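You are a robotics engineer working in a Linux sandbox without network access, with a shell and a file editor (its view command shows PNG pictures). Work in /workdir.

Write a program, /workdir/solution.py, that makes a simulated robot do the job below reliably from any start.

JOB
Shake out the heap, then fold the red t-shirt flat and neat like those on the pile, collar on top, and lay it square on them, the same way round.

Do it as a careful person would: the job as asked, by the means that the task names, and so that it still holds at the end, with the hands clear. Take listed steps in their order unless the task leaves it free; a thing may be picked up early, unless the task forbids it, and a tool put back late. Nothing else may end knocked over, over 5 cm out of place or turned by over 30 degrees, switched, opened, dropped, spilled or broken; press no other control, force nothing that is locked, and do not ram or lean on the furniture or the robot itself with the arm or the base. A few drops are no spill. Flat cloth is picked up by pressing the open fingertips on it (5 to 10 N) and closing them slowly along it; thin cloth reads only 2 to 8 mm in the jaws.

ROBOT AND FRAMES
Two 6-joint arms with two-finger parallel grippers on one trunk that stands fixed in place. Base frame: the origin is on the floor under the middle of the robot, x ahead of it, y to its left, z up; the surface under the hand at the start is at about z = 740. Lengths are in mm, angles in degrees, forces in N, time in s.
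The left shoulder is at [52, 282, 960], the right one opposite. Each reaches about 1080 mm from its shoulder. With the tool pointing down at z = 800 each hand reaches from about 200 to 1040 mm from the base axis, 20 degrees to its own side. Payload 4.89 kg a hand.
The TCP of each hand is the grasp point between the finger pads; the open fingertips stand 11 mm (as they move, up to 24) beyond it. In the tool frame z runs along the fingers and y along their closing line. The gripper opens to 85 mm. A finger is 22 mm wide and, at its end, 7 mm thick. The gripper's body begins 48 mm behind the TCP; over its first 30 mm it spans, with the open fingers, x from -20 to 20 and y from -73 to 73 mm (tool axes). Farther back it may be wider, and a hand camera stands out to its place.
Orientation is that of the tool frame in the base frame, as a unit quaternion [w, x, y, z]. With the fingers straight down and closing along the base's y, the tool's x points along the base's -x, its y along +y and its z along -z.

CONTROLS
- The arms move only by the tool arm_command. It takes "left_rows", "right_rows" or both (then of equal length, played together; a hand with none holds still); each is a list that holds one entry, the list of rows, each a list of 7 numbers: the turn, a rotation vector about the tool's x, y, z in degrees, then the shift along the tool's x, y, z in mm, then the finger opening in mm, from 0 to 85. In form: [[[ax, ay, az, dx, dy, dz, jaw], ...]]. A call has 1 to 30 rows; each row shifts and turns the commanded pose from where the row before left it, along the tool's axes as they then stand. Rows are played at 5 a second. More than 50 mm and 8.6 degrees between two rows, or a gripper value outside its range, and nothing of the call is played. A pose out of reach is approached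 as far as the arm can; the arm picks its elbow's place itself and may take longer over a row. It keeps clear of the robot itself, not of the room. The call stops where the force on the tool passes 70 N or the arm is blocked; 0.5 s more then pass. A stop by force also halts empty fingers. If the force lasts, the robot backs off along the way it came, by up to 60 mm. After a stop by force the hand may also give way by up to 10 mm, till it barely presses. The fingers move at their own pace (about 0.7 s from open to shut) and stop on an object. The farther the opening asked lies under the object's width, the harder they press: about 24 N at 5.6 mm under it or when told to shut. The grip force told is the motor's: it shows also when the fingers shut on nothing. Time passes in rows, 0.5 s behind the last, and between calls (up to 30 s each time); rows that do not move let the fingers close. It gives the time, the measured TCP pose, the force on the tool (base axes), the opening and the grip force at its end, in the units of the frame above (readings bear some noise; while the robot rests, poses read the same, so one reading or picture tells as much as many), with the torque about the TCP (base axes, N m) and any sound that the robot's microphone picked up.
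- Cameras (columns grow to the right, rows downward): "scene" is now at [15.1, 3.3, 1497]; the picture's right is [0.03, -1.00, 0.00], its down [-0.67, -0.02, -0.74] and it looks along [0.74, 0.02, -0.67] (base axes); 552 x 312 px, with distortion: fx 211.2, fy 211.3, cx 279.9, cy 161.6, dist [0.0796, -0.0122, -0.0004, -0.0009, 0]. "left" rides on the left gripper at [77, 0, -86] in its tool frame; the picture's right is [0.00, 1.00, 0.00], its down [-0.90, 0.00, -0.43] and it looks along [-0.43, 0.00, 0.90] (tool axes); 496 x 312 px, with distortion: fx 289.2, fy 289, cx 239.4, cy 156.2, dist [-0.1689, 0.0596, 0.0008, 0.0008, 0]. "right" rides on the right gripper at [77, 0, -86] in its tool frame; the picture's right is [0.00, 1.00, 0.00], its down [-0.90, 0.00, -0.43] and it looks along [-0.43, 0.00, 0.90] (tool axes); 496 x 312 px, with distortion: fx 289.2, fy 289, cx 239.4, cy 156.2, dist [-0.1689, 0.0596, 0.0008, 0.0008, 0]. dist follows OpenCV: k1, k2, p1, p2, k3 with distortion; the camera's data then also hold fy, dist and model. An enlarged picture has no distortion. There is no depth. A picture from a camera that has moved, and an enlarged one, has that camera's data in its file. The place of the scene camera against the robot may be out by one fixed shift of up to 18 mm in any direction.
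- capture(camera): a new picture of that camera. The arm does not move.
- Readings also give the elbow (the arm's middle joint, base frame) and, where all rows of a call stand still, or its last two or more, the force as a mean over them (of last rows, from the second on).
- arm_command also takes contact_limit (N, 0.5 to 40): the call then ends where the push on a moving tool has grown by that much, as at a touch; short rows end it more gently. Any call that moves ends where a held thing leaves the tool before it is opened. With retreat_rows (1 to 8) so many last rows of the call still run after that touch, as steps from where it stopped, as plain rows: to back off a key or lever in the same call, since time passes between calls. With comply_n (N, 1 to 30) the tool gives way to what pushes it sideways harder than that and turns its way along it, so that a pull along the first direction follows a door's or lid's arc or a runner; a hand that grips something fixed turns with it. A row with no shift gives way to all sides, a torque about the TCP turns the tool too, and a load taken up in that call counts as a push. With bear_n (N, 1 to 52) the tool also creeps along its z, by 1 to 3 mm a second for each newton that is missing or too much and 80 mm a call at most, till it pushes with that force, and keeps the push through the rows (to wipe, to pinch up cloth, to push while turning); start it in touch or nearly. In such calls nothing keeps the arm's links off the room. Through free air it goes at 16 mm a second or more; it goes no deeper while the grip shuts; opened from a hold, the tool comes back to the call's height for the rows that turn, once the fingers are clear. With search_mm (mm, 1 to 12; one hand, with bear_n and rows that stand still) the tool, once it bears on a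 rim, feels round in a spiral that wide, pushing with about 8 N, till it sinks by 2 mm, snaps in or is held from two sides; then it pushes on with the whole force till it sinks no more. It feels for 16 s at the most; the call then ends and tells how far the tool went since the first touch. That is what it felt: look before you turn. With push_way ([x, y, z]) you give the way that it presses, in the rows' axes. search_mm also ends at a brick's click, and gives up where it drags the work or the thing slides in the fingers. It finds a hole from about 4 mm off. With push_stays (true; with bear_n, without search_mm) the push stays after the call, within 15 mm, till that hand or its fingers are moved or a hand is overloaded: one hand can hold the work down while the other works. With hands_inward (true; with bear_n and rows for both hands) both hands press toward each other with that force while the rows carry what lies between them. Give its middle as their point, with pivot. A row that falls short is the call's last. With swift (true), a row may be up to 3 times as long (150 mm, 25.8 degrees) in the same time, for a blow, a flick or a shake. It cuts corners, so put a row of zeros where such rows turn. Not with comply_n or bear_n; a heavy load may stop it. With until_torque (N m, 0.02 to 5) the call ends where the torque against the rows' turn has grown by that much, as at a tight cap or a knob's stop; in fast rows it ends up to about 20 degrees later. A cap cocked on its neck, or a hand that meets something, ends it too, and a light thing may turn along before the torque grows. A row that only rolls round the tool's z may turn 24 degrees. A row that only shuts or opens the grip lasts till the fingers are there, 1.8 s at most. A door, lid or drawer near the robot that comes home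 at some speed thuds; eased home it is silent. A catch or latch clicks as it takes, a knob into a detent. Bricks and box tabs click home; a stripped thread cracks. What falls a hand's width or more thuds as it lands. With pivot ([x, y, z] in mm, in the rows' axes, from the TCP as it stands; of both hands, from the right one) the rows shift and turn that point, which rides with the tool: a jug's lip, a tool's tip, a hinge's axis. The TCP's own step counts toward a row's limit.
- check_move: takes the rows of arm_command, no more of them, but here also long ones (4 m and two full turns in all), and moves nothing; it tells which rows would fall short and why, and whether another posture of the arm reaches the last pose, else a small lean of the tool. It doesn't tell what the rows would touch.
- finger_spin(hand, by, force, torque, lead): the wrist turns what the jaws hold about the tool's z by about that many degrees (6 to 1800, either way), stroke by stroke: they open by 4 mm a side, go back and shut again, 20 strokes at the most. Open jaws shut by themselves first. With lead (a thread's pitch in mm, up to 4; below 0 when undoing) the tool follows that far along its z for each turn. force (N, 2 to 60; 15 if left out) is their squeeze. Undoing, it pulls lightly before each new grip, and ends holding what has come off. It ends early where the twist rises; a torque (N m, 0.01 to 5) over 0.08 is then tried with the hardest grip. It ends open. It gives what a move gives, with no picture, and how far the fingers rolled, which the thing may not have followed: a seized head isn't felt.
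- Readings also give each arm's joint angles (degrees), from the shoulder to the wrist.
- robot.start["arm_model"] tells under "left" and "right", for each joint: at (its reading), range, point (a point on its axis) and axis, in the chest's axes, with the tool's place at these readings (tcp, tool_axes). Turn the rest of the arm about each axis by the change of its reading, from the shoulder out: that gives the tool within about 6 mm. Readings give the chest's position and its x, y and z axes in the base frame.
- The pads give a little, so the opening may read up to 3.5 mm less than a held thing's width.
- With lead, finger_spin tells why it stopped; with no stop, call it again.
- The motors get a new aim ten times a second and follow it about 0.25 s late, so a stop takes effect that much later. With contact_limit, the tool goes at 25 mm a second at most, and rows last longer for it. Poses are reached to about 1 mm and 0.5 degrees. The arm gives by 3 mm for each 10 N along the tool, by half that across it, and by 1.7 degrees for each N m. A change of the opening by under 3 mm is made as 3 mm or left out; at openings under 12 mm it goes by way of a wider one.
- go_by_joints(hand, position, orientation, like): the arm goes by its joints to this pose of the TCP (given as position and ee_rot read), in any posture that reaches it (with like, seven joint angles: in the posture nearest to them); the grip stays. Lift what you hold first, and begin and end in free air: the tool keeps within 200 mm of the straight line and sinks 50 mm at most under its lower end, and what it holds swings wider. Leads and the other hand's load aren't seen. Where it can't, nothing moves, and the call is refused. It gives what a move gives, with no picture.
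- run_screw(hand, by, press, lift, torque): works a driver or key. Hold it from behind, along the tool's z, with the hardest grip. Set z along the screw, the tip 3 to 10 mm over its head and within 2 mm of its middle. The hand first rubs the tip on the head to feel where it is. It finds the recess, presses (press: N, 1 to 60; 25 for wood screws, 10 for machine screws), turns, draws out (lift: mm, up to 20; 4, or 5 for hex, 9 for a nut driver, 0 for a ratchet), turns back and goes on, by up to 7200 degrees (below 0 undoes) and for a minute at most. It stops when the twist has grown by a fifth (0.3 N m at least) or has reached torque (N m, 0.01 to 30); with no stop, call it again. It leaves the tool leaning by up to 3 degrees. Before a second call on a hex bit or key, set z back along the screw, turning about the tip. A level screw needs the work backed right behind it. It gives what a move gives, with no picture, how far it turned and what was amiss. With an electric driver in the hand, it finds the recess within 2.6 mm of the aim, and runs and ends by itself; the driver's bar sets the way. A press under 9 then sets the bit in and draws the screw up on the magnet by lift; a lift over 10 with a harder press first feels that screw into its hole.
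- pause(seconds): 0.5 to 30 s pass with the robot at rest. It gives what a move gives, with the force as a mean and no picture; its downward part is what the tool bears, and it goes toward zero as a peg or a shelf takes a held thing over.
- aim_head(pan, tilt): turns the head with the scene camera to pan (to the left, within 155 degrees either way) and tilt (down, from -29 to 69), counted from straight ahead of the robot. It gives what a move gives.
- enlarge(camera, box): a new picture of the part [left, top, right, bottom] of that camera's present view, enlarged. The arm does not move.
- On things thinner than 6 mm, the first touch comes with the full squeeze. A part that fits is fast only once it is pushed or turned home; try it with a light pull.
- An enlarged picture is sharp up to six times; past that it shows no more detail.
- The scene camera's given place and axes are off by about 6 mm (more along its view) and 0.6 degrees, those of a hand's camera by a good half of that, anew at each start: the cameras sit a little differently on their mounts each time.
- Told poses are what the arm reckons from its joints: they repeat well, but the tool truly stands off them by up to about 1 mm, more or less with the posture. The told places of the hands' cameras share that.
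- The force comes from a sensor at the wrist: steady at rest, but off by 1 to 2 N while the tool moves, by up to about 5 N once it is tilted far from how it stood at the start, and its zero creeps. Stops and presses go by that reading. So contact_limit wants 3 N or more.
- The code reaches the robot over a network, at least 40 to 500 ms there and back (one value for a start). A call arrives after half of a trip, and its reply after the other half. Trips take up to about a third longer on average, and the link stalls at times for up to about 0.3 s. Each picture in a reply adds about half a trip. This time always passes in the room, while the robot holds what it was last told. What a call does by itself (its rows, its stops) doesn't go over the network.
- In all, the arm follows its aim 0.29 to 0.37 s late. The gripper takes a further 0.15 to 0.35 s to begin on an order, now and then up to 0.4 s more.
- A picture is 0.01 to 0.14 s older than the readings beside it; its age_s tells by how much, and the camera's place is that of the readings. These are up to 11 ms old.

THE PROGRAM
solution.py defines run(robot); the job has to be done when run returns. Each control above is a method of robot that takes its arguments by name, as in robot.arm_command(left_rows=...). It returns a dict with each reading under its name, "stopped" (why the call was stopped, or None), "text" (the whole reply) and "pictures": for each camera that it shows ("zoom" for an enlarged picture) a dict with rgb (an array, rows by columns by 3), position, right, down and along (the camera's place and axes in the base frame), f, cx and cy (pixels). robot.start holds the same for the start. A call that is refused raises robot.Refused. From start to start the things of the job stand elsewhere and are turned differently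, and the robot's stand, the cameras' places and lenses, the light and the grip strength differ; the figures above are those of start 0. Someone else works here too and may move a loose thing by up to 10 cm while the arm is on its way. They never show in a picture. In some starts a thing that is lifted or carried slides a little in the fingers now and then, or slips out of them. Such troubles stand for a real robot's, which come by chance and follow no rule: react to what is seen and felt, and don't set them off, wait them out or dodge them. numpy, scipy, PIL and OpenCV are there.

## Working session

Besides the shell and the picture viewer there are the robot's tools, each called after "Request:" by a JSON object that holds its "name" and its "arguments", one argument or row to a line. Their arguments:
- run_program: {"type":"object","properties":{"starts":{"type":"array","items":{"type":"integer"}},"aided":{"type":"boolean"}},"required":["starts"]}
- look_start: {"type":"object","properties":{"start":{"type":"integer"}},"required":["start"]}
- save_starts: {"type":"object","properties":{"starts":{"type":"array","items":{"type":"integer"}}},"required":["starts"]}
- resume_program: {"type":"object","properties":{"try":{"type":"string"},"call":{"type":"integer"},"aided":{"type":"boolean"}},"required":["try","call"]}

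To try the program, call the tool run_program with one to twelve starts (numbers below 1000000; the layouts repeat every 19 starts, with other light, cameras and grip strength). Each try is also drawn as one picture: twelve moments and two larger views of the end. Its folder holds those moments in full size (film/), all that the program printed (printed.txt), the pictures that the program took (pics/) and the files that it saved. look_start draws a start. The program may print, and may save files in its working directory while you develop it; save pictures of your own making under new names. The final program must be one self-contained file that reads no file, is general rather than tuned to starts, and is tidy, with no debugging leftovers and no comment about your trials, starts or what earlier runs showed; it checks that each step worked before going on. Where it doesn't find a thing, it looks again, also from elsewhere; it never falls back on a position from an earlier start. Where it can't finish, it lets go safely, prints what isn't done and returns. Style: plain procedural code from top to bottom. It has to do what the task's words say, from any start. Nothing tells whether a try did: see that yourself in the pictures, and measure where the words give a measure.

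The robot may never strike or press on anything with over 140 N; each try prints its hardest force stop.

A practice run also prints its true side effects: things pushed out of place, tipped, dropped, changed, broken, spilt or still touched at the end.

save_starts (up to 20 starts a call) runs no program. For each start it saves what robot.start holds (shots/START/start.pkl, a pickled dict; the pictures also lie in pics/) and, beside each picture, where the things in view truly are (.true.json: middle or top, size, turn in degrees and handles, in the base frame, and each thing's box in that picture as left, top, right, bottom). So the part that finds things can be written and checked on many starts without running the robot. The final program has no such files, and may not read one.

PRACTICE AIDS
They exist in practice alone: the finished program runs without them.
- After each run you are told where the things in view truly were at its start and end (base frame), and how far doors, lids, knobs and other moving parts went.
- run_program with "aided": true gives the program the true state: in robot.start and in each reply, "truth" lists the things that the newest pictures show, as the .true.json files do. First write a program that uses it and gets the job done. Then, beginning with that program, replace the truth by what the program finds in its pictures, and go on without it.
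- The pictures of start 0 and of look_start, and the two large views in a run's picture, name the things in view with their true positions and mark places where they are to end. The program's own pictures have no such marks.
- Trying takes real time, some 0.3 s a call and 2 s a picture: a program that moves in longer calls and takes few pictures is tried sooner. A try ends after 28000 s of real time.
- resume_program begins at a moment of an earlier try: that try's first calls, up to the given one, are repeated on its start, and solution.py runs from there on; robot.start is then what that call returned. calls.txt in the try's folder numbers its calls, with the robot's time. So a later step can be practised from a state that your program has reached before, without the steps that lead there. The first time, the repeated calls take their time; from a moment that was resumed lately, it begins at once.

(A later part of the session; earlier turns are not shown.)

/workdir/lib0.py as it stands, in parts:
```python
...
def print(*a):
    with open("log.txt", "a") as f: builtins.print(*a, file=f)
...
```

```bash
cd /workdir; cat src/b_vision.py
```

```text
# ---------------------------------------------------------------- seeing

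CELL = 2.0
PILE_TOP = 44.0
PACKET_TOP = 62.0
TABLE_GRID = np.stack(np.meshgrid(np.arange(-60, 620, CELL), np.arange(-1150, 60, CELL), indexing="ij"), -1)


def take_picture(camera, box=None):
    if box is None:
        reply = world["robot"].capture(camera=camera)
    else:
        reply = world["robot"].enlarge(camera=camera, box=[int(side) for side in box])
    picture = dict(reply["pictures"][camera if box is None else "zoom"])
    picture["position"] = picture["position"] - world["corner"]
    seen(reply, picture)  #D
    return picture


def project(picture, places, z):
    offset = np.concatenate([places, np.full(np.shape(places)[:-1] + (1,), z)], -1) - picture["position"]
    depth = np.maximum(offset @ picture["along"], 1e-3)
    x, y = offset @ picture["right"] / depth, offset @ picture["down"] / depth
    k1, k2, p1, p2, _ = picture.get("dist", np.zeros(5))
    square = np.minimum(x * x + y * y, 2.0)
    gain = 1 + k1 * square + k2 * square ** 2
    x, y = (x * gain + 2 * p1 * x * y + p2 * (square + 2 * x * x),
            y * gain + 2 * p2 * x * y + p1 * (square + 2 * y * y))
    return np.stack([picture["f"] * x + picture["cx"], picture.get("fy", picture["f"]) * y + picture["cy"]], -1)


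def top_view(picture, grid, z=3.0):
    """The logarithm of the colour at each place of the grid; black where the picture doesn't reach."""
    pixels = project(picture, grid, z).clip(-9, 9999).astype(np.float32)
    colour = cv2.GaussianBlur(picture["rgb"].astype(np.float32), (0, 0), 0.7)
    return np.log(cv2.remap(colour, pixels[..., 0], pixels[..., 1], cv2.INTER_LINEAR) + 6)


def patch(middle, heading, along, across, cell=CELL):
    """A grid round the middle; its first index runs along the heading, its second to the left."""
    a, b = np.meshgrid(np.arange(-along, along + 0.1, cell), np.arange(-across, across + 0.1, cell), indexing="ij")
    return middle + a[..., None] * unit(heading) + b[..., None] * unit(heading + 90)


def largest(mask):
    mask = cv2.morphologyEx(mask.astype(np.uint8), cv2.MORPH_OPEN, np.ones((3, 3), np.uint8))
    outlines = cv2.findContours(mask, cv2.RETR_EXTERNAL, cv2.CHAIN_APPROX_NONE)[0]
    filled = np.zeros_like(mask)
    if outlines:
        cv2.drawContours(filled, [max(outlines, key=cv2.contourArea)], 0, 1, -1)
    return filled > 0


def red(view):
    """Splits red from the rest at a level that follows the picture's colour cast."""
    redness = view[..., 0] - view[..., 1]
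    values = redness[(view[..., 0] > 4.2) & (redness > -0.1)]
    level = 0.52
    for _ in range(3):
        if min((values > level).sum(), (values < level).sum()) > 50:
            level = max(0.4, (np.median(values[values > level]) + np.median(values[values < level])) / 2)
    return (redness > level) & (view[..., 0] > 3.4)


def blue(view):
    return (view[..., 2] - view[..., 0] > 0.3) & (view[..., 2] > 4.0)


def outline_of(mask, grid=TABLE_GRID):
    if mask.sum() < 1000:
        raise Setback("the shirt isn't where it was expected")
    outline = max(cv2.findContours(mask.astype(np.uint8), cv2.RETR_EXTERNAL, cv2.CHAIN_APPROX_NONE)[0], key=len)
    return grid[outline[:, 0, 1], outline[:, 0, 0]]


def table_corner(picture):
    """Where the warm, bright top ends toward the robot and to the left, or None."""
    xs, ys = np.arange(150, 620, CELL), np.arange(-450, 330, CELL)
    view = top_view(picture, np.stack(np.meshgrid(xs, ys, indexing="ij"), -1), 0.0)
    warmth = np.where(view[..., 0] > 2, view[..., 0] - view[..., 2] + 0.3 * view.mean(-1).clip(4.5, None), np.nan)
    rise = np.nan_to_num(cv2.filter2D(warmth, -1, np.array([[-1.0]] * 5 + [[0.0]] + [[1.0]] * 5) / 5))
    fall = np.nan_to_num(cv2.filter2D(warmth, -1, np.array([[1.0] * 5 + [0.0] + [-1.0] * 5]) / 5))
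    fronts = np.median(rise[:150, 60:140], 1)
    near = fronts.argmax()
    sides = np.median(fall[near + 10:near + 80, 100:], 0)
    if min(fronts.max(), sides.max()) < 0.1:
        return None
    return np.array([xs[near], ys[sides.argmax() + 100], TABLE_HEIGHT])


def find_table():
    world.update(corner=TABLE_HEIGHT * UP, boxes=[])
    move({"left": dict(at=[400, max(pose_of("left")[1], 250)]),
          "right": dict(at=[380, min(pose_of("right")[1], -120)])}, step=70)
    for y in (-120, -240, -20):
        move({"right": dict(at=[350, y, 500], yaw=0, lean=[-8, 0], jaw=85)}, step=70)
        corner = table_corner(take_picture("right"))
        if corner is not None:
            chest = (np.array([-200, -520, 0]) - corner, np.array([120, 520, 950]) - corner, 0)
            world.update(corner=corner, boxes=ROOM + [chest])
            log("corner", corner)  #D
            return
    raise Setback("the table's edges weren't found")


def left_aside():
    return dict(at=[430 - world["corner"][0], min(330 - world["corner"][1], 120), 230], lean=[0, 0], jaw=85)


def look_at_table(y=-235):
    """Takes the hands out of the way and gives the picture and the shirt's shape on TABLE_GRID."""
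    left, right = pose_of("left"), pose_of("right")
    legs = [{"left": left_aside(), "right": dict(at=[150, y, 500], yaw=0, lean=[-12, 0], jaw=85)}]
    if min(left[2], right[2]) < 150 or right[0] > 200:
        legs.insert(0, {"left": dict(at=[min(left[0], 250), min(left[1] + 80, 120), max(left[2], 170)]),
                        "right": dict(at=[min(right[0], 180), right[1], max(right[2], 220)], yaw=right[3] * 0.6)})
    move(*legs, step=85)
    picture = take_picture("right")
    return picture, largest(red(top_view(picture, TABLE_GRID)))


def find_shirt():
    for y in (-235, -620, -900):
        picture, shirt = look_at_table(y)
        if shirt.sum() > 1000 and abs(TABLE_GRID[shirt][:, 1].mean() - y) < 270:
            return picture, shirt
    raise Setback("the red shirt isn't seen on the table")


def rectangle_of(outline):
    """Middle, heading of the longer side, length and width of a folded shirt; its collar's notch gives the way round."""
    middle, sides, angle = cv2.minAreaRect(outline.astype(np.float32))
    middle, heading = np.array(middle), angle + 90 * (sides[1] > sides[0])
    for _ in range(2):
        along, across = (outline - middle) @ unit(heading), (outline - middle) @ unit(heading + 90)
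        edges = [np.polyfit(along[near], across[near], 1)
                 for near in ((np.abs(along) < 75) & (across * side > 40) for side in (1, -1))]
        slope, shift = np.mean(edges, 0)
        middle = middle + shift * unit(heading + 90) + (along.max() + along.min()) / 2 * unit(heading)
        heading += np.degrees(np.arctan(slope))
    notches = [(along * end).max() - np.median((along * end)[(np.abs(across) < 18) & (along * end > 0)]) for end in (1, -1)]
    return dict(middle=middle, heading=wrap(heading + 180 * (notches[1] > notches[0])),
                length=np.ptp(along), width=edges[0][1] - edges[1][1])


def look_at_pile(middle):
    """Takes a picture from the near side of the place, with the place in its middle."""
    lean = np.degrees(np.arctan2(middle[0] - 120, 400)) - 25
    move({"right": dict(at=[190, middle[1], 330], yaw=0, lean=[lean, 0], jaw=85)}, step=80)
    return take_picture("right")


def find_pile(guess=None):
    """The top shirt of the pile, looked for along the table and then from close by."""
    for place in ([] if guess is None else [guess]) + [np.array([290.0, y]) for y in (-680, -880, -480)]:
        for _ in range(3):
            grid = patch(place, 0, 280, 300)
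            top = largest(blue(top_view(look_at_pile(place), grid, PILE_TOP)))
            if top.sum() < 2000:
                break
            middle = grid[top].mean(0)
            if length(middle - place) < 45 and top.sum() > 7000:
                return rectangle_of(outline_of(top, grid))
            place = middle
    raise Setback("the pile wasn't found")
```

```bash
cd /workdir; cat src/c_unfold.py
```

```text
# ---------------------------------------------------------------- taking and letting go

def spot(at, across=0.0, slack=90, jaw=40.0, height=5.0, closing=2):
    """Where to pinch, the way along which the jaws close, and by how much that way may differ."""
    return dict(at=np.asarray(at, float), across=across, slack=slack, jaw=jaw, height=height, closing=closing)


def pinch_pose(hand, where):
    """The most upright pose in reach that has both fingertips on the cloth, and how awkward it is."""
    turn, flip, lean = (a.ravel() for a in np.meshgrid(
        np.arange(-where["slack"], where["slack"] + 1, 15), (-90, 90), np.arange(-36, 37, 6)))
    yaw = wrap(where["across"] + turn + flip)
    sunk = np.interp(where["jaw"], [20, 40, 60, 85], [0, 2, 5.6, 13])
    poses = np.zeros((len(yaw), 7))
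    poses[:, :2] = where["at"] + (unit(yaw) * sunk * np.sin(np.radians(lean))).T
    poses[:, 2] = where["height"] + 11 * np.abs(np.sin(np.radians(lean))) - sunk * np.cos(np.radians(lean))
    poses[:, 3], poses[:, 4:6], poses[:, 6] = yaw, (unit(yaw) * lean).T, where["jaw"]
    bad = trouble(hand, poses) + 0.3 * trouble(hand, poses + [0, 0, 80, 0, 0, 0, 0])
    cost = bad + (lean / 20) ** 2 + ((yaw + 40 * SIDE[hand]) / 70) ** 2 + (turn / (where["slack"] + 1)) ** 4
    return poses[cost.argmin()], cost.min()


def shift_between(before, now, where):
    """How far the cloth round this place lies, in the new picture, from where the old one showed it."""
    old = red(top_view(before, patch(where["at"], 0, 90, 90), where["height"]))[23:-23, 23:-23]
    view = top_view(now, patch(where["at"], 0, 74, 74), where["height"])
    new = red(view)
    clear = new | blue(view) | (view[..., 0] > 4.4)
    wrong = (cv2.matchTemplate(np.float32(new), np.float32(~old), cv2.TM_CCORR)
             + cv2.matchTemplate(np.float32(clear & ~new), np.float32(old), cv2.TM_CCORR)) / old.size
    shifts = patch(np.zeros(2), 0, 30, 30)
    best = np.unravel_index((wrong + 0.02 * (length(shifts) / 15) ** 2).argmin(), wrong.shape)
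    log("  shift", shifts[best], round(float(wrong[best]), 3))  #D
    if wrong[best] > 0.2 or length(shifts[best]) > 27:
        raise Setback("the shirt has moved")
    return shifts[best]


def pinch(picture, spots):
    """Goes over the spots, looks again from there, presses the open fingertips on and closes them."""
    poses = {hand: pinch_pose(hand, where)[0] for hand, where in spots.items()}
    lowered, over = {}, {}
    for hand, pose in poses.items():
        now = pose_of(hand)
        lowered[hand] = dict(at=[min(now[0], 190), (now[1] + pose[1]) / 2, min(now[2], 240)], yaw=(now[3] + pose[3]) / 2)
        over[hand] = dict(at=pose[:3] + 80 * UP, yaw=pose[3], lean=pose[4:6], jaw=85)
    move(lowered, over, step=85)
    tag("hover")  #D
    for hand, where in spots.items():
        poses[hand][:2] += shift_between(picture, take_picture(hand), where)
    move({hand: dict(at=pose[:3] + 25 * UP, lean=pose[4:6], jaw=pose[6]) for hand, pose in poses.items()},
         {hand: dict(at=pose[:3]) for hand, pose in poses.items()})
    closing = max(where["closing"] for where in spots.values())
    move(dict(each(spots), rows=3), dict(each(spots, jaw=0), rows=closing), bear_n=7)
    tell("pinched")  #D
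    check_hold(spots)


def check_hold(hands):
    for hand in hands:
        if gap(hand) < 0.7:
            raise Setback("the %s hand holds no cloth" % hand)


def let_go(ways, jaw=40):
    """Opens the hands and draws each off the cloth along its way, then up."""
    tell("laid")  #D
    move(each(ways, jaw=jaw), {hand: dict(by=[*(22 * way), 14]) for hand, way in ways.items()},
         {hand: dict(by=[*(10 * way), 60]) for hand, way in ways.items()})


def attempt(*legs):
    try:
        move(*legs)
    except Setback as setback:
        log("  attempt", setback)  #D
        return False
    return True


def recover():
    """Lowers whatever is still held onto the table, lets go and lifts the hands off it."""
    poses = {hand: pose_of(hand) for hand in HANDS}
    holding = [hand for hand in HANDS if poses[hand][6] < 10 and gap(hand) > 0.7]
    if any(poses[hand][2] > 100 for hand in holding):
        shift = np.clip([200, -250] - np.mean([poses[hand][:2] for hand in holding], 0), -600, 600)
        attempt(each(holding, by=shift), {hand: dict(at=[*(poses[hand][:2] + shift), 40], lean=[0, 0]) for hand in holding})
    for hand in HANDS:
        if poses[hand][6] < 80:
            attempt({hand: dict(jaw=60)})
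        if pose_of(hand)[2] < 120:
            attempt({hand: dict(by=[0, 20 * SIDE[hand], 100])})


# ---------------------------------------------------------------- shaking out

# The shirt's upper edge: distances from its middle, and depths below the collar's points.
NECKLINE = ([0, 18, 40, 47, 56, 90], [8, 7, 0, 0, 8, 21])


def tip_spot(shirt, tip):
    """A spot a little inside a tip of the outline."""
    points = TABLE_GRID[shirt]
    inward = points[length(points - tip) < 50].mean(0) - tip
    at = np.clip(tip + 20 * inward / length(inward), [14, -1100], [560, -14])
    along, side = into(world["pile"], at)
    return spot(at, height=PACKET_TOP if abs(along) < 145 and abs(side) < 125 else 5.0)


def bounce(hands):
    move(each(hands, by=[0, 0, 60]), each(hands, by=[0, 0, -95]), each(hands, by=[0, 0, 95]),
         each(hands, by=[0, 0, -60]), dict(each(hands), rows=1), step=140)
    check_hold(hands)


def draw_out(picture, shirt):
    """The right hand takes the tip nearest to it, shakes the shirt and draws it out across the table."""
    outline = outline_of(shirt)
    pinch(picture, {"right": tip_spot(shirt, outline[(outline @ unit(-150)).argmax()])})
    x, y = pose_of("right")[:2]
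    move({"right": dict(by=[0, 0, 40]), "step": 48}, {"right": dict(at=[min(x, 210), y, 190], yaw=20, lean=[0, 0])},
         right_to([150, min(y, -300)], 500), right_to([150, -300], 540), step=70)
    bounce(["right"])
    tell("hung")  #D
    move({"right": dict(at=[70, -460, 510])}, dict(each(["right"]), rows=2), {"right": dict(at=[280, -55, 15], lean=[0, 0])})
    check_hold(["right"])
    let_go({"right": unit(60)})


def hang_and_lay(drop, finish, heading, widest, ease):
    """Hangs the shirt between the hands, shakes it and lays it down toward the robot; the hands end round finish."""
    line = (pose_of("left") - pose_of("right"))[:2]
    yaws = {hand: np.clip(pose_of(hand)[3] + heading + 90 - bearing(line), -125, 125) for hand in HANDS}

    def abreast(middle, z, span, lean=0):
        return {hand: dict(at=[*(middle + SIDE[hand] * span / 2 * unit(heading + 90)), z], yaw=yaws[hand],
                           lean=lean * unit(heading)) for hand in HANDS}

    span, middle = min(length(line), widest) - 10, np.array([160.0, finish[1]])
    move(dict(each(HANDS, by=[0, 0, 45]), step=48), abreast(middle, 200, span, 15), abreast(middle, drop + 55, span, 25), step=70)
    check_hold(HANDS)
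    tell("up")  #D
    move(dict(abreast(middle, drop + 55, widest + 10, 25), step=6), contact_limit=3.5)
    tell("taut")  #D
    span = length((pose_of("left") - pose_of("right"))[:2]) - 10
    lean = 25 + (drop - 250) / 3
    move(abreast(middle, drop + 55, span, 25))
    bounce(HANDS)
    tell("shaken")  #D
    move(abreast(middle + [130, 15], drop + 25, span, 0.8 * lean), abreast(finish + (drop + 12) * unit(heading), drop + 25, span, lean),
         dict(each(HANDS), rows=3), abreast(finish + (drop - 130) * unit(heading), drop - 120, span, lean - 10),
         abreast(finish + 70 * unit(heading), 65, span, 30), dict(abreast(finish, 16, span - ease, 25), step=30))
    check_hold(HANDS)
    let_go({hand: unit(heading + 180) for hand in HANDS})


def hang_by_tips(picture, shirt, tips):
    tips = sorted(tips, key=lambda tip: -tip[1])
    pinch(picture, {hand: tip_spot(shirt, tip) for hand, tip in zip(HANDS, tips)})
    hang_and_lay(315, np.array([75.0, -250.0]), 0, 460, 40)


def find_hem(outline):
    """The end of the outline that is straight, with parallel sides a body's width apart, or None."""
    best, least = None, 24
    for heading in range(-180, 180, 3):
        along, side = outline @ unit(heading), outline @ unit(heading + 90)
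        depth = along.max() - along
        bands = [side[np.abs(depth - middle) < 12] for middle in range(36, 150, 22)]
        if min(map(len, bands)) < 2:
            continue
        left, right = np.array([band.max() for band in bands]), np.array([band.min() for band in bands])
        if not 250 < left[0] - right[0] < 340:
            continue
        hem = np.array([depth[np.abs(side - middle) < 8].min() for middle in np.linspace(left[0] - 28, right[0] + 28, 9)])
        fault = hem.mean() + left.std() + right.std()
        if fault < least:
            corners = [(along.max() - hem[k]) * unit(heading) + edge[0] * unit(heading + 90) for k, edge in ((0, left), (-1, right))]
            best, least = dict(heading=heading, corners=corners, length=np.ptp(along), width=left[0] - right[0], fault=fault), fault
    return best


def hang_by_hem(picture, hem):
    corners = sorted(hem["corners"], key=lambda corner: -corner[1])
    spots = {}
    for hand, corner, other in zip(HANDS, corners, corners[::-1]):
        inward = 16 * (other - corner) / length(other - corner) - 13 * unit(hem["heading"])
        spots[hand] = spot(corner + inward, hem["heading"], slack=0, jaw=30, closing=1)
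    pinch(picture, spots)
    hang_and_lay(425, np.array([72.0, -264.0]), 10, 305, 0)


def find_collar(outline, heading):
    """The middle between the collar's points, and how badly neck and shoulders fit their shape there."""
    along, side = outline @ unit(heading), outline @ unit(heading + 90)
    columns = np.arange(side.min(), side.max(), CELL)
    top = np.where(np.abs(side - columns[:, None]) <= CELL, along, along.min()).max(1)
    offsets = np.arange(-72, 73, 4)
    levels = np.interp(columns[:, None] + offsets, columns, top) + np.interp(np.abs(offsets), *NECKLINE)
    slopes, heights = np.polyfit(offsets, levels.T, 1)
    misfits = np.abs(levels - heights[:, None] - slopes[:, None] * offsets).mean(1)
    best = (misfits + 8 * np.abs(slopes) + 0.1 * (along.max() - heights)).argmin()
    return heights[best] * unit(heading) + columns[best] * unit(heading + 90), misfits[best]


def spread_frame(outline, hem):
    """The frame at the collar of a shirt that lies spread out with its hem toward the robot, or None."""
    if not hem or abs(hem["heading"]) < 145:
        return None
    collar, misfit = find_collar(outline, hem["heading"] + 180)
    way = collar - np.mean(hem["corners"], 0)
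    frame = dict(middle=collar, heading=bearing(way))
    along, side = into(frame, outline)
    shoulders = min((side * sign)[along > -90].max() for sign in (1, -1))
    skew = abs(wrap(frame["heading"] - hem["heading"] - 180))
    log("  spread", collar, "misfit %.1f length %.0f skew %.1f shoulders %.0f width %.0f" % (misfit, length(way), skew, shoulders, hem["width"]))  #D
    return frame if misfit < 3.5 and 412 < length(way) < 470 and skew < 8 and shoulders > 115 else None


def front_is_up(picture, frame, z):
    """Looks closely at the collar: the front's seam runs in a far deeper arc than the back's."""
    u, v = project(picture, out_of(frame, -40, 0), z)
    half = 100 * picture["f"] / length(picture["position"] - [*frame["middle"], z])
    box = np.clip([u - half, v - half * 0.7, u + half, v + half * 0.7], 0, np.tile(picture["rgb"].shape[1::-1], 2) - 1)
    tag("zoom")  #D
    shade = top_view(take_picture("right", box), patch(frame["middle"], frame["heading"], 100, 80, 1.0), z).mean(-1)
    DEV["frame"] = frame; pickle.dump((frame, z, shade), open("shade%d.pkl" % DEV["n"], "wb"))  #D
    return False


def shake_out():
    """Regrips the shirt from tip to tip until it lies flat on its front, collar away from the robot."""
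    last = None
    for _ in range(8):
        try:
            tag("over")  #D
            picture, shirt = find_shirt()
            outline = outline_of(shirt)
            hem = find_hem(outline)
            frame = spread_frame(outline, hem)
            apart = length(outline[::3, None] - outline[::3])
            ends = outline[::3][list(np.unravel_index(apart.argmax(), apart.shape))]
            tell("look"); log("last", last, "area", shirt.sum() * 4, "long", apart.max().round(), "hem", hem and (hem["heading"], round(hem["length"]), round(hem["width"]), round(hem["fault"], 1)))  #D
            before, last = last, None
            if frame and not front_is_up(picture, frame, 3):
                return picture, shirt, frame
            elif frame or outline[:, 1].min() < -560:
                draw_out(picture, shirt)
            elif hem and (abs(hem["heading"]) < 60 or abs(hem["heading"]) > 145):
                hang_by_hem(picture, hem)
            elif before == "tips":
                near = outline[outline[:, 0] < outline[:, 0].min() + 110]
                held = near[[near[:, 1].argmax(), near[:, 1].argmin()]]
                far = outline[outline[:, 0] > outline[:, 0].max() - 60]
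                reach = length(far[:, None] - held) + 0.5 * far[:, :1]
                k, end = np.unravel_index(reach.argmax(), reach.shape)
                hang_by_tips(picture, shirt, [far[k], held[end]])
                last = "tips"
            elif apart.max() > 405 and abs(ends[0, 1] - ends[1, 1]) > 220:
                hang_by_tips(picture, shirt, ends)
                last = "tips"
            else:
                draw_out(picture, shirt)
        except Setback as setback:
            log("SETBACK", setback)  #D
            recover()
        if world["reading"]["time_s"] > 200 and last: break  #D
    raise Setback("the shirt couldn't be laid out flat")
```

```bash
cd /workdir; cat src/d_fold.py; cat src/dbg.py; cat build.py; cat last.py; cat ks.py
```

```text
# ---------------------------------------------------------------- folding

def fold_over(shifts, lean):
    """Carries what each hand holds in an arc, by its shift, and lets go there."""
    starts = {hand: pose_of(hand) for hand in shifts}
    legs = []
    for angle in np.radians((40, 75, 110, 145, 180)):
        leg, part = {}, (1 - np.cos(angle)) / 2
        for hand, shift in shifts.items():
            height = 6 + 12 * part + 0.4 * length(shift) * np.sin(angle)
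            leg[hand] = dict(at=[*(starts[hand][:2] + part * shift), height],
                             lean=starts[hand][4:6] * (1 - part) - lean * part * shift / length(shift))
        legs.append(leg)
    move(*legs, step=35)
    check_hold(shifts)
    let_go({hand: shift / length(shift) for hand, shift in shifts.items()}, 30)


def look_again(frame):
    """Picture and outline of the half-folded shirt, and its frame as the collar now lies."""
    picture, shirt = look_at_table()
    outline = outline_of(shirt)
    collar, misfit = find_collar(outline, frame["heading"])
    log("  collar moved", collar - frame["middle"], round(misfit, 1))  #D
    if length(collar - frame["middle"]) > 40:
        raise Setback("the shirt has moved")
    if misfit > 2.2:
        return picture, outline, frame
    return picture, outline, dict(middle=collar, heading=bearing(collar - out_of(frame, -430, 0)))


def fold_sides(picture, shirt, frame, width):
    """Folds the hem's corners and then the sleeves onto the back, until a strip of this width is left."""
    outline = outline_of(shirt)
    for part, sign in (("hem", -1), ("hem", 1), ("sleeve", -1), ("sleeve", 1)):
        for tries in range(3):
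            along, out = into(frame, outline)
            out = out * sign
            near = along < along.min() + 45 if part == "hem" else along > -215
            if out[near].max() < width / 2 + 28:
                break
            if tries == 2:
                raise Setback("the %s couldn't be folded in" % part)
            if part == "hem":
                v = along[np.where(out > 0, out - along, -1e9).argmax()] + 16
                u = out[np.abs(along - v - 2) < 10].max() - 8
            else:
                k = np.where(along > -170, out + 0.25 * along, -1e9).argmax()
                v, u = along[k] - 8, out[k] - 10
            while out_of(frame, v, sign * u)[1] > -20:
                u -= 2
            where = spot(out_of(frame, v, sign * u), frame["heading"] + 90, *((0, 30) if part == "hem" else (30, 36)))
            hand = min(HANDS, key=lambda hand: pinch_pose(hand, where)[1] + 2 * (hand == "left"))
            log("  fold", part, sign, hand, round(u), round(v))  #D
            try:
                pinch(picture, {hand: where})
                fold_over({hand: -sign * (2 * u - width) * unit(frame["heading"] + 90)}, 20)
            except Setback as setback:
                log("SETBACK", setback)  #D
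                recover()
            tag("side")  #D
            picture, outline, frame = look_again(frame)
    return picture, outline, frame


def edges_at(frame, outline, places):
    """How far the outline reaches to the left and to the right at these places along the frame."""
    along, side = into(frame, outline)
    bands = [side[np.abs(along - place) < 8] for place in places]
    if min(map(len, bands)) < 2:
        raise Setback("the shirt is too short")
    return np.array([[band.max(), -band.min()] for band in bands])


def fold_half(picture, outline, frame):
    """Both hands lay the hem onto the shoulders."""
    edges = edges_at(frame, outline, np.arange(-45, -400, -50))
    tell("strip"); log("  edges", edges.T.round().tolist())  #D
    along, side = into(frame, outline)
    spots, shifts = {}, {}
    for hand, edge in zip(HANDS, edges[-1]):
        v = along[np.abs(side * SIDE[hand] - edge + 26) < 10].min() + 9
        spots[hand] = spot(out_of(frame, v, SIDE[hand] * (edge - 26)), frame["heading"], 0, 40, 9)
        shifts[hand] = (-v - 36) * unit(frame["heading"])
        log("  half", hand, round(edge), round(v))  #D
    pinch(picture, spots)
    fold_over(shifts, 10)


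# ---------------------------------------------------------------- onto the pile

def carry_to_pile(frame, pile):
    """Takes the packet by the middle of its fold, turns it over and draws it onto the pile from behind."""
    lean, (jaw, inset), last_lean = (15, 25, 32)[START % 3], ((56, 12), (72, 16))[START // 3 % 2], (30, 55)[START // 6 % 2]  #D
    tag("half")  #D
    picture, shirt = look_at_table()
    outline = outline_of(largest(red(top_view(picture, TABLE_GRID, 10))))
    along, side = into(frame, outline)
    edges = edges_at(frame, outline, along.min() + np.array([35, 70, 120, 180]))
    middle = (edges[:2, 0] - edges[:2, 1]).mean() / 2
    fold = along[np.abs(side - middle) < 15].min()
    tell("halved"); log("  packet", round(fold), round(along.max()), edges.T.round().tolist(), "way", lean, jaw, inset, last_lean)  #D
    pinch(picture, {"right": spot(out_of(frame, fold + inset, middle), frame["heading"], 0, jaw, 12, 3)})
    start, back = pose_of("right"), -unit(frame["heading"])
    turn = pile["heading"] - frame["heading"] - 180 * np.sign(start[3] - frame["heading"])
    aside, behind = np.array([150, start[1] - 40]), out_of(pile, 160, 0)
    legs = [right_to(start[:2] - 10 * back, 60, lean=0.3 * lean * back),
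            right_to(start[:2] + 20 * back, 140, lean=0.7 * lean * back), right_to(aside, 235, lean=lean * back)]
    for part in (0.2, 0.4, 0.6, 0.8, 1.0):
        turned = turn * min(1, part / 0.8)
        legs.append(right_to(aside + (behind - aside) * [part ** 2, part], 268, yaw=start[3] + turned,
                             lean=-lean * unit(frame["heading"] + turned)))
    move(*legs, dict(each(["right"]), rows=2), step=40)
    check_hold(["right"])
    end, ahead = (jaw / 2 + inset) * 0.75 + fold / 2, unit(pile["heading"])
    move(right_to(out_of(pile, 170, 0), 215), right_to(out_of(pile, 70, 0), 200), right_to(out_of(pile, end + 80, 0), 150),
         right_to(out_of(pile, end + 25, 0), 95, lean=(lean + last_lean) / 2 * ahead),
         right_to(out_of(pile, end, 0), 70, lean=last_lean * ahead), step=25)
    check_hold(["right"])
    let_go({"right": -ahead}, 55)


def square_up(pile):
    """Tugs out the edges that lie inside the pile's, and tells the largest distance that is left."""
    places = [pile["length"] / 2 - 48, 35 - pile["length"] / 2]
    for tugs in range(4):
        tag("end")  #D
        picture = look_at_pile(pile["middle"])
        grid = patch(pile["middle"], pile["heading"], 200, 180)
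        outline = outline_of(largest(red(top_view(picture, grid, PACKET_TOP))), grid)
        along, side = into(pile, outline)
        edges = edges_at(pile, outline, places) - pile["width"] / 2
        ends = np.array([along.max(), -along.min()]) - pile["length"] / 2
        tell("end"); log("  on pile", edges.round().tolist(), ends.round())  #D
        row, column = np.unravel_index(edges.argmin(), edges.shape)
        if edges.min() > -10 or tugs == 3:
            break
        sign = 1 - 2 * column
        way = sign * unit(pile["heading"] + 90)
        at = out_of(pile, places[row], sign * (pile["width"] / 2 + edges.min() - 6))
        pinch(picture, {"right": spot(at, bearing(way), 0, 36, PACKET_TOP)})
        move({"right": dict(by=[0, 0, 10])}, {"right": dict(by=(-edges.min() - 9) * way)}, step=15)
        move({"right": dict(jaw=30)}, {"right": dict(by=[*(6 * way), 50])})
    front_is_up(picture, dict(middle=find_collar(outline, pile["heading"])[0], heading=pile["heading"]), PACKET_TOP)


def run(robot):
    world.update(robot=robot, reading=robot.start, jaw={hand: 85.0 for hand in HANDS})
    try:
        tag("table")  #D
        find_table()
        tag("pile")  #D
        world["pile"] = pile = find_pile()
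        log("pile", pile)  #D
        picture, shirt, frame = shake_out()
        picture, outline, frame = fold_sides(picture, shirt, frame, pile["width"] + 10)
        fold_half(picture, outline, frame)
        carry_to_pile(frame, pile)
        square_up(pile)
    except Setback as setback:
        log("GAVE UP", setback)  #D
        recover()

import os, pickle, time, builtins
START = int(os.getcwd().split("start")[-1].split("_")[0]) if "start" in os.getcwd() else -1
np.set_printoptions(suppress=True, precision=1, linewidth=200)
DEV = {"n": 0, "t0": time.time(), "tag": "x"}
def log(*a):
    with open("log.txt", "a") as f: builtins.print("[%.1f]" % world["reading"]["time_s"], *a, file=f)
def note(r):
    DEV["calls"] = DEV.get("calls", 0) + 1
    if r.get("stopped"): log("stopped:", r["stopped"])
    for l in r["text"].split("\n"):
        if "leant" in l or "short" in l or "sound" in l or "heard" in l: log("  !!", l[:200])
    if "truth" in r: DEV["truth"] = r["truth"]
def tight(hand, path, bad):
    if bad[1:].max() > 4: log("  tight", hand, round(bad[1:].max()), path[1 + bad[1:].argmax()].round())
def seen(reply, picture):
    DEV["calls"] = DEV.get("calls", 0) + 1
    if "truth" in reply: DEV["truth"] = reply["truth"]
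    DEV["n"] += 1
    t = [x for x in DEV.get("truth", []) if x["name"].startswith("red")]
    pickle.dump(dict(picture, truth=t[0] if t else None, corner=world["corner"], time=world["reading"]["time_s"], poses={h: pose_of(h) for h in HANDS}), open("k%02d_%s.pkl" % (DEV["n"], DEV["tag"]), "wb"))
def tag(name): DEV["tag"] = name
def tell(name):
    r = world["reading"]
    log(name, "call", DEV.get("calls"), "real %.0f" % (time.time() - DEV["t0"]), *["%s %s F%s gap %.1f" % (h[0], pose_of(h)[:6].round().astype(int), np.array(r[h + "_force"]), gap(h)) for h in HANDS])
    t = [x for x in DEV.get("truth", []) if x["name"].startswith("red")]
    if t and "own_corners" in t[0]: log("      T", (np.array(t[0]["own_corners"] + [t[0]["neck"]]) - world["corner"]).astype(int).tolist(), t[0].get("lies_open"), t[0]["top_z"] - 740)

import sys,re
# build.py part... -> solution.py ; with "final" first, strips the lines marked #D and leaves the hooks out
args=sys.argv[1:]; final=args[0]=='final'
parts=['a_motion','b_vision']+([] if final else ['dbg'])+args[final:]
s=''.join(open(f'src/{p}.py').read() for p in parts)
if final: s=''.join(l for l in s.splitlines(True) if not l.rstrip().endswith('#D'))
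open('solution.py','w').write(s)
compile(s,'solution.py','exec')
import sys,glob,os,pickle
from dev import *
# last.py run name index cols width [box]: one picture per start
run,name,idx,cols,w=sys.argv[1:6]; w=int(w); ims=[]
b=[int(x) for x in sys.argv[6].split(',')] if len(sys.argv)>6 else None
for d in sorted(glob.glob(f'runs/{run}*'),key=lambda d:int(d.split('start')[1].split('_')[0])):
    fs=sorted(glob.glob(f'{d}/k*_{name}.pkl'),key=lambda f:int(os.path.basename(f)[1:].split('_')[0]))
    for i in map(int,idx.split(',')):
        if not -len(fs)<=i<len(fs): continue
        p=pickle.load(open(fs[i],'rb')); im=p['rgb']
        if b: im=top(p,b[0],b[1],b[2],b[3],b[4] if len(b)>4 else 3,(b[3]-b[2])/w)
        im=cv2.resize(im,(w,int(im.shape[0]*w/im.shape[1])),interpolation=cv2.INTER_AREA if w<im.shape[1] else cv2.INTER_CUBIC)
        t=d.split('start')[1]+' '+os.path.basename(fs[i])[:-4]
        cv2.putText(im,t,(3,14),0,0.5,(0,0,0),3); cv2.putText(im,t,(3,14),0,0.5,(0,255,255),1); ims.append(im)
save(os.environ.get('O','v/a.png'),sheet(ims,int(cols)))
import sys,glob,os,pickle
from dev import *
# ks.py run starts names cols width [o|x0,x1,y0,y1[,z]]   (table frame)
run,starts,pat,cols,w=sys.argv[1:6]; w=int(w)
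ims=[]
ss=starts.split(',') if starts!='all' else sorted({d.split('start')[1].split('_')[0] for d in glob.glob(f'runs/{run}*')},key=int)
for s in ss:
    fs=[]
    for q in pat.split(','): fs+=glob.glob(f'runs/{run}*_start{s}/k*{q}.pkl')+glob.glob(f'runs/{run}*_start{s}_*/k*{q}.pkl')
    for f in sorted(set(fs)):
        p=pickle.load(open(f,'rb')); im=p['rgb']
        if p['down'][2]>0.2 or p['down'][0]>0.5: im=im[::-1,::-1].copy()
        if len(sys.argv)>6:
            b=[int(x) for x in sys.argv[6].split(',')] if ',' in sys.argv[6] else (-30,600,-580,50)
            im=top(p,b[0],b[1],b[2],b[3],b[4] if len(b)>4 else 3,(b[3]-b[2])/w)
        im=cv2.resize(im,(w,int(im.shape[0]*w/im.shape[1])),interpolation=cv2.INTER_AREA if w<im.shape[1] else cv2.INTER_CUBIC)
        cv2.putText(im,s+' '+os.path.basename(f)[:-4],(3,14),0,0.5,(0,0,0),3); cv2.putText(im,s+' '+os.path.basename(f)[:-4],(3,14),0,0.5,(0,255,255),1); ims.append(im)
save('v/a.png',sheet(ims,int(cols)))
```

```bash
cd /workdir; for d in $(ls -d runs/017* | sort -t t -k3 -n); do echo "== $d"; grep -E "pile |spread|fold|collar moved|edges|packet|on pile|SETBACK|GAVE|tight|!!" $d/log.txt | cut -c1-200; done
```

```text
== runs/017_start12
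[10.1] pile {'middle': array([ 262.3, -611. ]), 'heading': np.float64(-30.41623679074695), 'length': np.float64(211.77717419854113), 'width': np.float64(169.42820707921632)}
[134.4]   spread [ 457.1 -171.1] misfit 2.0 length 431 skew 2.7 shoulders 208 width 313
[134.4]   fold hem -1 right 151 -417
[150.8]   collar moved [-3.2  4.2] 2.4
[150.8]   fold hem 1 right 137 -409
[165.2]   collar moved [-3.8  3.5] 2.0
[165.2]   fold sleeve -1 right 218 -140
[181.8]   collar moved [-1.6  0.7] 2.1
[181.8]   fold sleeve 1 right 187 -130
[202.6]   collar moved [-1.2 -1.6] 1.7
[202.6]   edges [[80.0, 86.0, 91.0, 94.0, 96.0, 99.0, 94.0, 88.0], [83.0, 90.0, 95.0, 97.0, 101.0, 103.0, 100.0, 92.0]]
[226.8]   packet -226 -15 [[96.0, 93.0, 89.0, 81.0], [106.0, 103.0, 95.0, 95.0]] way 15 56 12 30
[257.0]   on pile [[-9.0, 15.0], [5.0, 23.0]] [14.  2.]
== runs/017_start13
[6.1] pile {'middle': array([ 291.5, -717.6]), 'heading': np.float64(-13.046821116202636), 'length': np.float64(210.21743902153247), 'width': np.float64(166.5457693693043)}
[128.4]   spread [ 465.7 -188.1] misfit 1.2 length 432 skew 1.8 shoulders 221 width 319
[128.4]   fold hem -1 right 152 -419
[143.3]   collar moved [ -3.3 -11.6] 1.3
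[143.3]   fold hem 1 right 141 -409
[156.4]   collar moved [-2.8  1.8] 1.4
[156.4]   fold sleeve -1 right 213 -151
[171.9]   collar moved [-3.4  0.3] 1.3
[171.9]   fold sleeve 1 right 202 -135
[188.0]   collar moved [-3.3  1.8] 2.4
[188.0]   edges [[79.0, 85.0, 90.0, 95.0, 98.0, 96.0, 91.0, 85.0], [73.0, 80.0, 82.0, 90.0, 94.0, 95.0, 92.0, 86.0]]
[210.6]   packet -218 0 [[102.0, 96.0, 89.0, 78.0], [90.0, 90.0, 88.0, 84.0]] way 25 56 12 30
[239.1]   on pile [[-11.0, -13.0], [7.0, 11.0]] [15. -5.]
[257.4]   on pile [[-13.0, -9.0], [5.0, 15.0]] [13. -7.]
[272.1]   on pile [[-7.0, -13.0], [9.0, 11.0]] [13. -5.]
[289.0]   on pile [[-9.0, -9.0], [7.0, 15.0]] [15. -7.]
== runs/017_start14
[7.6] pile {'middle': array([ 229.3, -637.6]), 'heading': np.float64(-1.8847837297829528), 'length': np.float64(214.51053124339742), 'width': np.float64(170.64145490269703)}
[119.2]   spread [ 470.1 -165.4] misfit 1.2 length 437 skew 2.9 shoulders 185 width 313
[119.2]   fold hem -1 right 151 -422
[127.8] SETBACK the right hand holds no cloth
[134.0]   collar moved [-0.7  0.6] 1.2
[134.0]   fold hem -1 right 155 -420
[149.0]   collar moved [ -7.7 -14.7] 1.7
[149.0]   fold hem 1 right 129 -394
[168.7]   collar moved [-0.6  1.4] 1.5
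[168.7]   fold sleeve -1 right 228 -141
[188.5]   collar moved [-3.9 -1.7] 1.0
[188.5]   fold sleeve 1 right 176 -98
[204.4]   collar moved [ 0.5 -7.7] 3.4
[204.4]   edges [[68.0, 73.0, 77.0, 82.0, 83.0, 86.0, 92.0, 89.0], [87.0, 94.0, 95.0, 97.0, 100.0, 102.0, 100.0, 90.0]]
[227.6]   packet -213 4 [[84.0, 87.0, 89.0, 81.0], [101.0, 100.0, 96.0, 92.0]] way 32 56 12 30
[261.8]   on pile [[-25.0, 1.0], [-17.0, 27.0]] [13.  3.]
[274.9]   on pile [[-9.0, 1.0], [-13.0, 23.0]] [15.  1.]
[288.9]   on pile [[-5.0, 1.0], [-9.0, 13.0]] [11.  5.]
== runs/017_start15
[11.9] pile {'middle': array([ 264.6, -636.3]), 'heading': np.float64(-12.981163048249527), 'length': np.float64(214.94835619884753), 'width': np.float64(171.14263779227718)}
[157.1]   spread [ 463.5 -166.7] misfit 1.2 length 415 skew 2.8 shoulders 174 width 299
[157.1]   fold hem -1 right 149 -406
[178.7]   collar moved [-2.5  1.6] 1.9
[178.7]   fold hem 1 right 128 -385
[194.3]   collar moved [-0.9 -3.6] 1.5
[194.3]   fold sleeve -1 right 214 -152
[215.1]   collar moved [-2.9  5. ] 1.5
[215.1]   fold sleeve 1 right 185 -133
[233.8]   collar moved [-3.  -1.2] 1.1
[233.8]   edges [[92.0, 97.0, 98.0, 101.0, 105.0, 113.0, 110.0, 104.0], [82.0, 91.0, 93.0, 95.0, 98.0, 100.0, 97.0, 83.0]]
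[260.2]   packet -213 1 [[108.0, 108.0, 105.0, 105.0], [103.0, 99.0, 93.0, 81.0]] way 15 72 16 30
[293.6]   on pile [[2.0, -22.0], [28.0, 4.0]] [29. -5.]
[310.2]   on pile [[-4.0, -6.0], [22.0, 8.0]] [19. -7.]
== runs/017_start16
[5.2] pile {'middle': array([ 321.7, -700.4]), 'heading': np.float64(-11.328635924490413), 'length': np.float64(211.39870246989278), 'width': np.float64(168.54828783671428)}
[118.8]   spread [ 460.6 -171. ] misfit 1.1 length 433 skew 2.1 shoulders 173 width 315
[118.8]   fold hem -1 right 152 -416
[133.7]   collar moved [-3.1 -8.1] 1.2
[133.7]   fold hem 1 right 139 -405
[146.8]   collar moved [-2.5  3. ] 1.2
[146.8]   fold sleeve -1 right 215 -155
[166.2]   collar moved [-1.5 -1.8] 1.0
[166.2]   fold sleeve 1 right 170 -127
[184.8]   collar moved [-0.2 -1. ] 1.1
[184.8]   edges [[94.0, 98.0, 99.0, 99.0, 99.0, 99.0, 95.0, 90.0], [78.0, 83.0, 90.0, 99.0, 100.0, 100.0, 93.0, 87.0]]
[207.2]   packet -222 -9 [[99.0, 100.0, 100.0, 91.0], [104.0, 99.0, 95.0, 91.0]] way 25 72 16 30
[236.3]   on pile [[-18.0, -6.0], [8.0, 10.0]] [30. -6.]
[253.5]   on pile [[-10.0, -8.0], [4.0, 8.0]] [18. -2.]
[271.1]   on pile [[-6.0, -10.0], [4.0, 6.0]] [16. -2.]
[282.6]   on pile [[-10.0, -6.0], [4.0, 10.0]] [18. -2.]
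== runs/017_start17
[7.0] pile {'middle': array([ 233.4, -715.3]), 'heading': np.float64(21.297155019736095), 'length': np.float64(217.81098508100962), 'width': np.float64(172.10140845448132)}
[85.3]   spread [ 476.6 -179. ] misfit 1.1 length 440 skew 0.8 shoulders 224 width 324
[85.3]   fold hem -1 right 155 -421
[98.7]   collar moved [ -6.7 -13.7] 0.8
[98.7]   fold hem 1 right 145 -416
[110.8]   collar moved [-2.3  3.5] 0.8
[110.8]   fold sleeve -1 right 225 -150
[129.1]   collar moved [-3.2  4.6] 2.3
[129.1]   fold sleeve 1 right 199 -131
[142.5]   collar moved [-5.9  8.3] 2.6
[142.5]   edges [[85.0, 92.0, 97.0, 101.0, 103.0, 101.0, 95.0, 91.0], [68.0, 82.0, 84.0, 88.0, 86.0, 93.0, 95.0, 91.0]]
[165.9]   packet -230 -10 [[104.0, 100.0, 95.0, 92.0], [95.0, 94.0, 88.0, 82.0]] way 32 72 16 30
[192.6]   on pile [[-24.0, -4.0], [4.0, 14.0]] [13. -5.]
[203.9]   on pile [[-6.0, -20.0], [8.0, 8.0]] [11. -7.]
[216.3]   on pile [[-14.0, -10.0], [6.0, 14.0]] [11. -7.]
[231.0]   on pile [[-6.0, -16.0], [8.0, 10.0]] [11. -7.]
== runs/017_start18
[7.0] pile {'middle': array([ 312.8, -632.5]), 'heading': np.float64(-7.632474127498426), 'length': np.float64(214.3029102180738), 'width': np.float64(171.46418994257115)}
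[84.6]   spread [ 476.1 -182.8] misfit 1.2 length 438 skew 2.5 shoulders 214 width 319
[84.6]   fold hem -1 right 153 -421
[99.2]   collar moved [-7.  -6.4] 1.8
[99.2]   fold hem 1 right 142 -409
[112.6]   collar moved [-1.5  0. ] 1.6
[112.6]   fold sleeve -1 right 220 -152
[128.4]   collar moved [-3.2  1.3] 1.8
[128.4]   fold sleeve 1 right 196 -130
[143.6]   collar moved [-4.1  1.8] 2.4
[143.6]   edges [[81.0, 79.0, 85.0, 91.0, 96.0, 99.0, 95.0, 89.0], [80.0, 87.0, 91.0, 92.0, 97.0, 104.0, 104.0, 97.0]]
[165.4]   packet -219 -7 [[98.0, 94.0, 88.0, 84.0], [102.0, 103.0, 100.0, 94.0]] way 15 56 12 55
[193.7]   on pile [[2.0, -14.0], [2.0, 6.0]] [25. -9.]
[205.6]   on pile [[2.0, -6.0], [-6.0, 12.0]] [ 19. -15.]
== runs/017_start43
[7.8] pile {'middle': array([ 263.2, -674.5]), 'heading': np.float64(6.271966102898773), 'length': np.float64(213.94407100264908), 'width': np.float64(170.85128022192907)}
[111.6]   tight left 4 [  47. -122.   16.  -81.   16.   -5.    0.]
[111.6]   tight right 4 [  97. -406.   16.   99.    7.   22.    0.]
[125.5]   spread [ 467.3 -182.6] misfit 1.0 length 438 skew 1.7 shoulders 212 width 308
[125.5]   fold hem -1 right 148 -418
[140.3]   collar moved [-4.5 -9.5] 0.9
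[140.3]   fold hem 1 right 144 -403
[155.3]   collar moved [-2.5  0.9] 1.1
[155.3]   fold sleeve -1 right 196 -108
[171.5]   collar moved [-2.2 -3.6] 1.2
[171.5]   fold sleeve 1 right 208 -138
[186.8]   collar moved [-2.3 -0.8] 2.1
[186.8]   edges [[77.0, 87.0, 93.0, 96.0, 98.0, 99.0, 95.0, 87.0], [89.0, 97.0, 98.0, 101.0, 104.0, 107.0, 108.0, 99.0]]
[214.6]   packet -223 -7 [[91.0, 88.0, 85.0, 78.0], [111.0, 111.0, 107.0, 104.0]] way 25 56 12 55
[242.8]   on pile [[-3.0, 9.0], [-1.0, 19.0]] [15. -3.]
== runs/017_start44
[12.0] pile {'middle': array([ 289.3, -614.2]), 'heading': np.float64(18.554697390378664), 'length': np.float64(214.5219103579396), 'width': np.float64(168.77777921093136)}
[144.9]   spread [ 462.3 -175.9] misfit 1.0 length 432 skew 3.2 shoulders 222 width 322
[144.9]   fold hem -1 right 155 -416
[162.6]   collar moved [ -8.8 -11. ] 1.2
[162.6]   fold hem 1 right 141 -401
[178.8]   collar moved [-0.4 -1.1] 1.1
[178.8]   fold sleeve -1 right 218 -145
[197.9]   collar moved [-1.2  2.4] 1.5
[197.9]   fold sleeve 1 right 193 -129
[215.7]   collar moved [-2.1  1.9] 1.8
[215.7]   edges [[80.0, 88.0, 91.0, 96.0, 100.0, 98.0, 95.0, 86.0], [80.0, 87.0, 90.0, 94.0, 98.0, 100.0, 96.0, 87.0]]
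[242.4]   packet -225 -10 [[106.0, 98.0, 92.0, 84.0], [101.0, 99.0, 92.0, 86.0]] way 32 56 12 55
[273.6]   on pile [[-4.0, -12.0], [10.0, 14.0]] [17. -1.]
[289.1]   on pile [[-14.0, -6.0], [4.0, 16.0]] [17. -5.]
[308.8]   on pile [[-8.0, -4.0], [12.0, 14.0]] [17. -5.]
== runs/017_start47
[6.5] pile {'middle': array([ 226.5, -678.7]), 'heading': np.float64(14.772379255869566), 'length': np.float64(212.91324472147886), 'width': np.float64(169.05400993531651)}
[89.7]   spread [ 469.2 -187.6] misfit 1.3 length 433 skew 0.4 shoulders 203 width 320
[89.7]   fold hem -1 right 153 -416
[104.5]   collar moved [-1.4 -9.4] 1.6
[104.5]   fold hem 1 right 144 -415
[118.6]   collar moved [-3.4  3.3] 1.8
[118.6]   fold sleeve -1 right 187 -107
[133.7]   collar moved [-1.  -3.8] 1.7
[133.7]   fold sleeve 1 right 204 -134
[148.8]   collar moved [-2.8  1.5] 1.9
[148.8]   edges [[77.0, 82.0, 89.0, 92.0, 94.0, 96.0, 95.0, 90.0], [82.0, 89.0, 92.0, 95.0, 98.0, 98.0, 95.0, 90.0]]
[170.5]   packet -223 -16 [[99.0, 95.0, 90.0, 87.0], [98.0, 94.0, 88.0, 86.0]] way 32 72 16 55
[196.2]   !! right hand out of reach, approached as far as the arm can: row 3 (row 3: the arm would meet the robot's body; short by 24.0 mm and 0.0 degrees)
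[196.2] GAVE UP the right hand didn't get to its place
== runs/017_start58
[10.5] pile {'middle': array([ 182.5, -683.8]), 'heading': np.float64(28.99035853622911), 'length': np.float64(213.02233508364145), 'width': np.float64(168.58880687056148)}
[121.8]   spread [ 468.5 -170.8] misfit 1.7 length 434 skew 1.6 shoulders 216 width 315
[121.8]   fold hem -1 right 152 -418
[141.5]   collar moved [-1.6 -5. ] 2.5
[141.5]   fold hem 1 right 139 -411
[156.1]   collar moved [-3.2 -1.7] 2.7
[156.1]   fold sleeve -1 right 209 -154
[176.3]   collar moved [-6.   6.7] 2.9
[176.3]   fold sleeve 1 right 187 -136
[196.5]   collar moved [-7.9  0.1] 3.3
[196.5]   edges [[74.0, 77.0, 83.0, 89.0, 92.0, 97.0, 97.0, 91.0], [75.0, 86.0, 92.0, 97.0, 99.0, 100.0, 94.0, 90.0]]
[221.5]   packet -232 -19 [[98.0, 95.0, 87.0, 84.0], [101.0, 99.0, 88.0, 82.0]] way 25 72 16 55
[250.5]   on pile [[-12.0, -10.0], [12.0, 8.0]] [9. 5.]
[265.2]   on pile [[-10.0, -18.0], [14.0, 6.0]] [7. 5.]
[278.9]   on pile [[-16.0, -4.0], [8.0, 10.0]] [9. 5.]
[299.7]   on pile [[-10.0, -10.0], [12.0, 8.0]] [7. 5.]
== runs/017_start105
[9.0] pile {'middle': array([ 221.1, -667.6]), 'heading': np.float64(-0.061894564372778405), 'length': np.float64(210.05988985732154), 'width': np.float64(169.06873345770697)}
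[124.7]   tight left 5 [  14. -120.   90.  -81.   16.  -14.   40.]
[124.7]   tight right 5 [  65. -420.   90.   99.    6.   13.   40.]
[130.6]   spread [ 465.7 -189.1] misfit 1.5 length 436 skew 2.6 shoulders 190 width 313
[130.6]   fold hem -1 right 150 -419
[146.1]   collar moved [-0.8 -2.3] 1.7
[146.1]   fold hem 1 right 141 -412
[162.1]   collar moved [-2.9 -3.3] 1.5
[162.1]   fold sleeve -1 right 213 -137
[177.6]   collar moved [-1.6  1.3] 1.6
[177.6]   fold sleeve 1 right 187 -122
[193.4]   collar moved [-1.2 -3.3] 2.0
[193.4]   edges [[78.0, 87.0, 93.0, 96.0, 98.0, 94.0, 92.0, 82.0], [83.0, 94.0, 97.0, 100.0, 103.0, 103.0, 100.0, 93.0]]
[211.1] GAVE UP the left hand holds no cloth
```

```bash
cd /workdir; cat dev.py; python last.py 017 end -1 4 480; python -c "
from PIL import Image; print(Image.open('v/a.png').size)"
```

```text
import cv2, numpy as np, json, pickle
def load(path):
    c=json.load(open(path.replace('.png','.json')))
    c={k:(np.array(v,float) if isinstance(v,list) else v) for k,v in c.items()}
    c['rgb']=cv2.imread(path)[:,:,::-1].copy()
    return c
def project(p,P):
    d=np.asarray(P,float)-p['position']
    z=d@p['along']; z=np.where(z>1e-6,z,np.nan)
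    x=d@p['right']/z; y=d@p['down']/z
    k=p.get('dist')
    if k is not None:
        r2=x*x+y*y; g=1+k[0]*r2+k[1]*r2*r2+k[4]*r2**3
        x,y=x*g+2*k[2]*x*y+k[3]*(r2+2*x*x), y*g+k[2]*(r2+2*y*y)+2*k[3]*x*y
        x=np.where(r2<3.5,x,np.nan)
    return np.stack([p['f']*x+p['cx'],p.get('fy',p['f'])*y+p['cy']],-1)
def top(p,x0,x1,y0,y1,z=740,s=2.0):
    X,Y=np.meshgrid(np.arange(x1,x0,-s),np.arange(y1,y0,-s),indexing='ij')
    uv=np.nan_to_num(project(p,np.stack([X,Y,np.full_like(X,z)],-1)),nan=-10).astype(np.float32)
    return cv2.remap(p['rgb'],uv[...,0],uv[...,1],cv2.INTER_CUBIC)
def grid(im,x0,x1,y0,y1,s,step=100):
    im=im.copy()
    for x in range(int(np.ceil(x0/step))*step,int(x1),step):
        r=int((x1-x)/s); cv2.line(im,(0,r),(im.shape[1],r),(255,255,255),1); cv2.putText(im,str(x),(2,r-2),0,0.4,(0,0,0),1)
    for y in range(int(np.ceil(y0/step))*step,int(y1),step):
        r=int((y1-y)/s); cv2.line(im,(r,0),(r,im.shape[0]),(255,255,255),1); cv2.putText(im,str(y),(r+2,12),0,0.4,(0,0,0),1)
    return im
def save(n,im): cv2.imwrite(n,np.ascontiguousarray(im[:,:,::-1]))
def sheet(ims,cols,w=None):
    if w: ims=[cv2.resize(i,(w,int(i.shape[0]*w/i.shape[1])),interpolation=cv2.INTER_AREA if w<i.shape[1] else cv2.INTER_CUBIC) for i in ims]
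    H=max(i.shape[0] for i in ims);W=max(i.shape[1] for i in ims)
    ims=[np.pad(i,((0,H-i.shape[0]),(0,W-i.shape[1]),(0,0))) for i in ims]
    while len(ims)%cols: ims.append(np.zeros_like(ims[0]))
    return np.vstack([np.hstack(ims[k:k+cols]) for k in range(0,len(ims),cols)])
(1920, 903)
```

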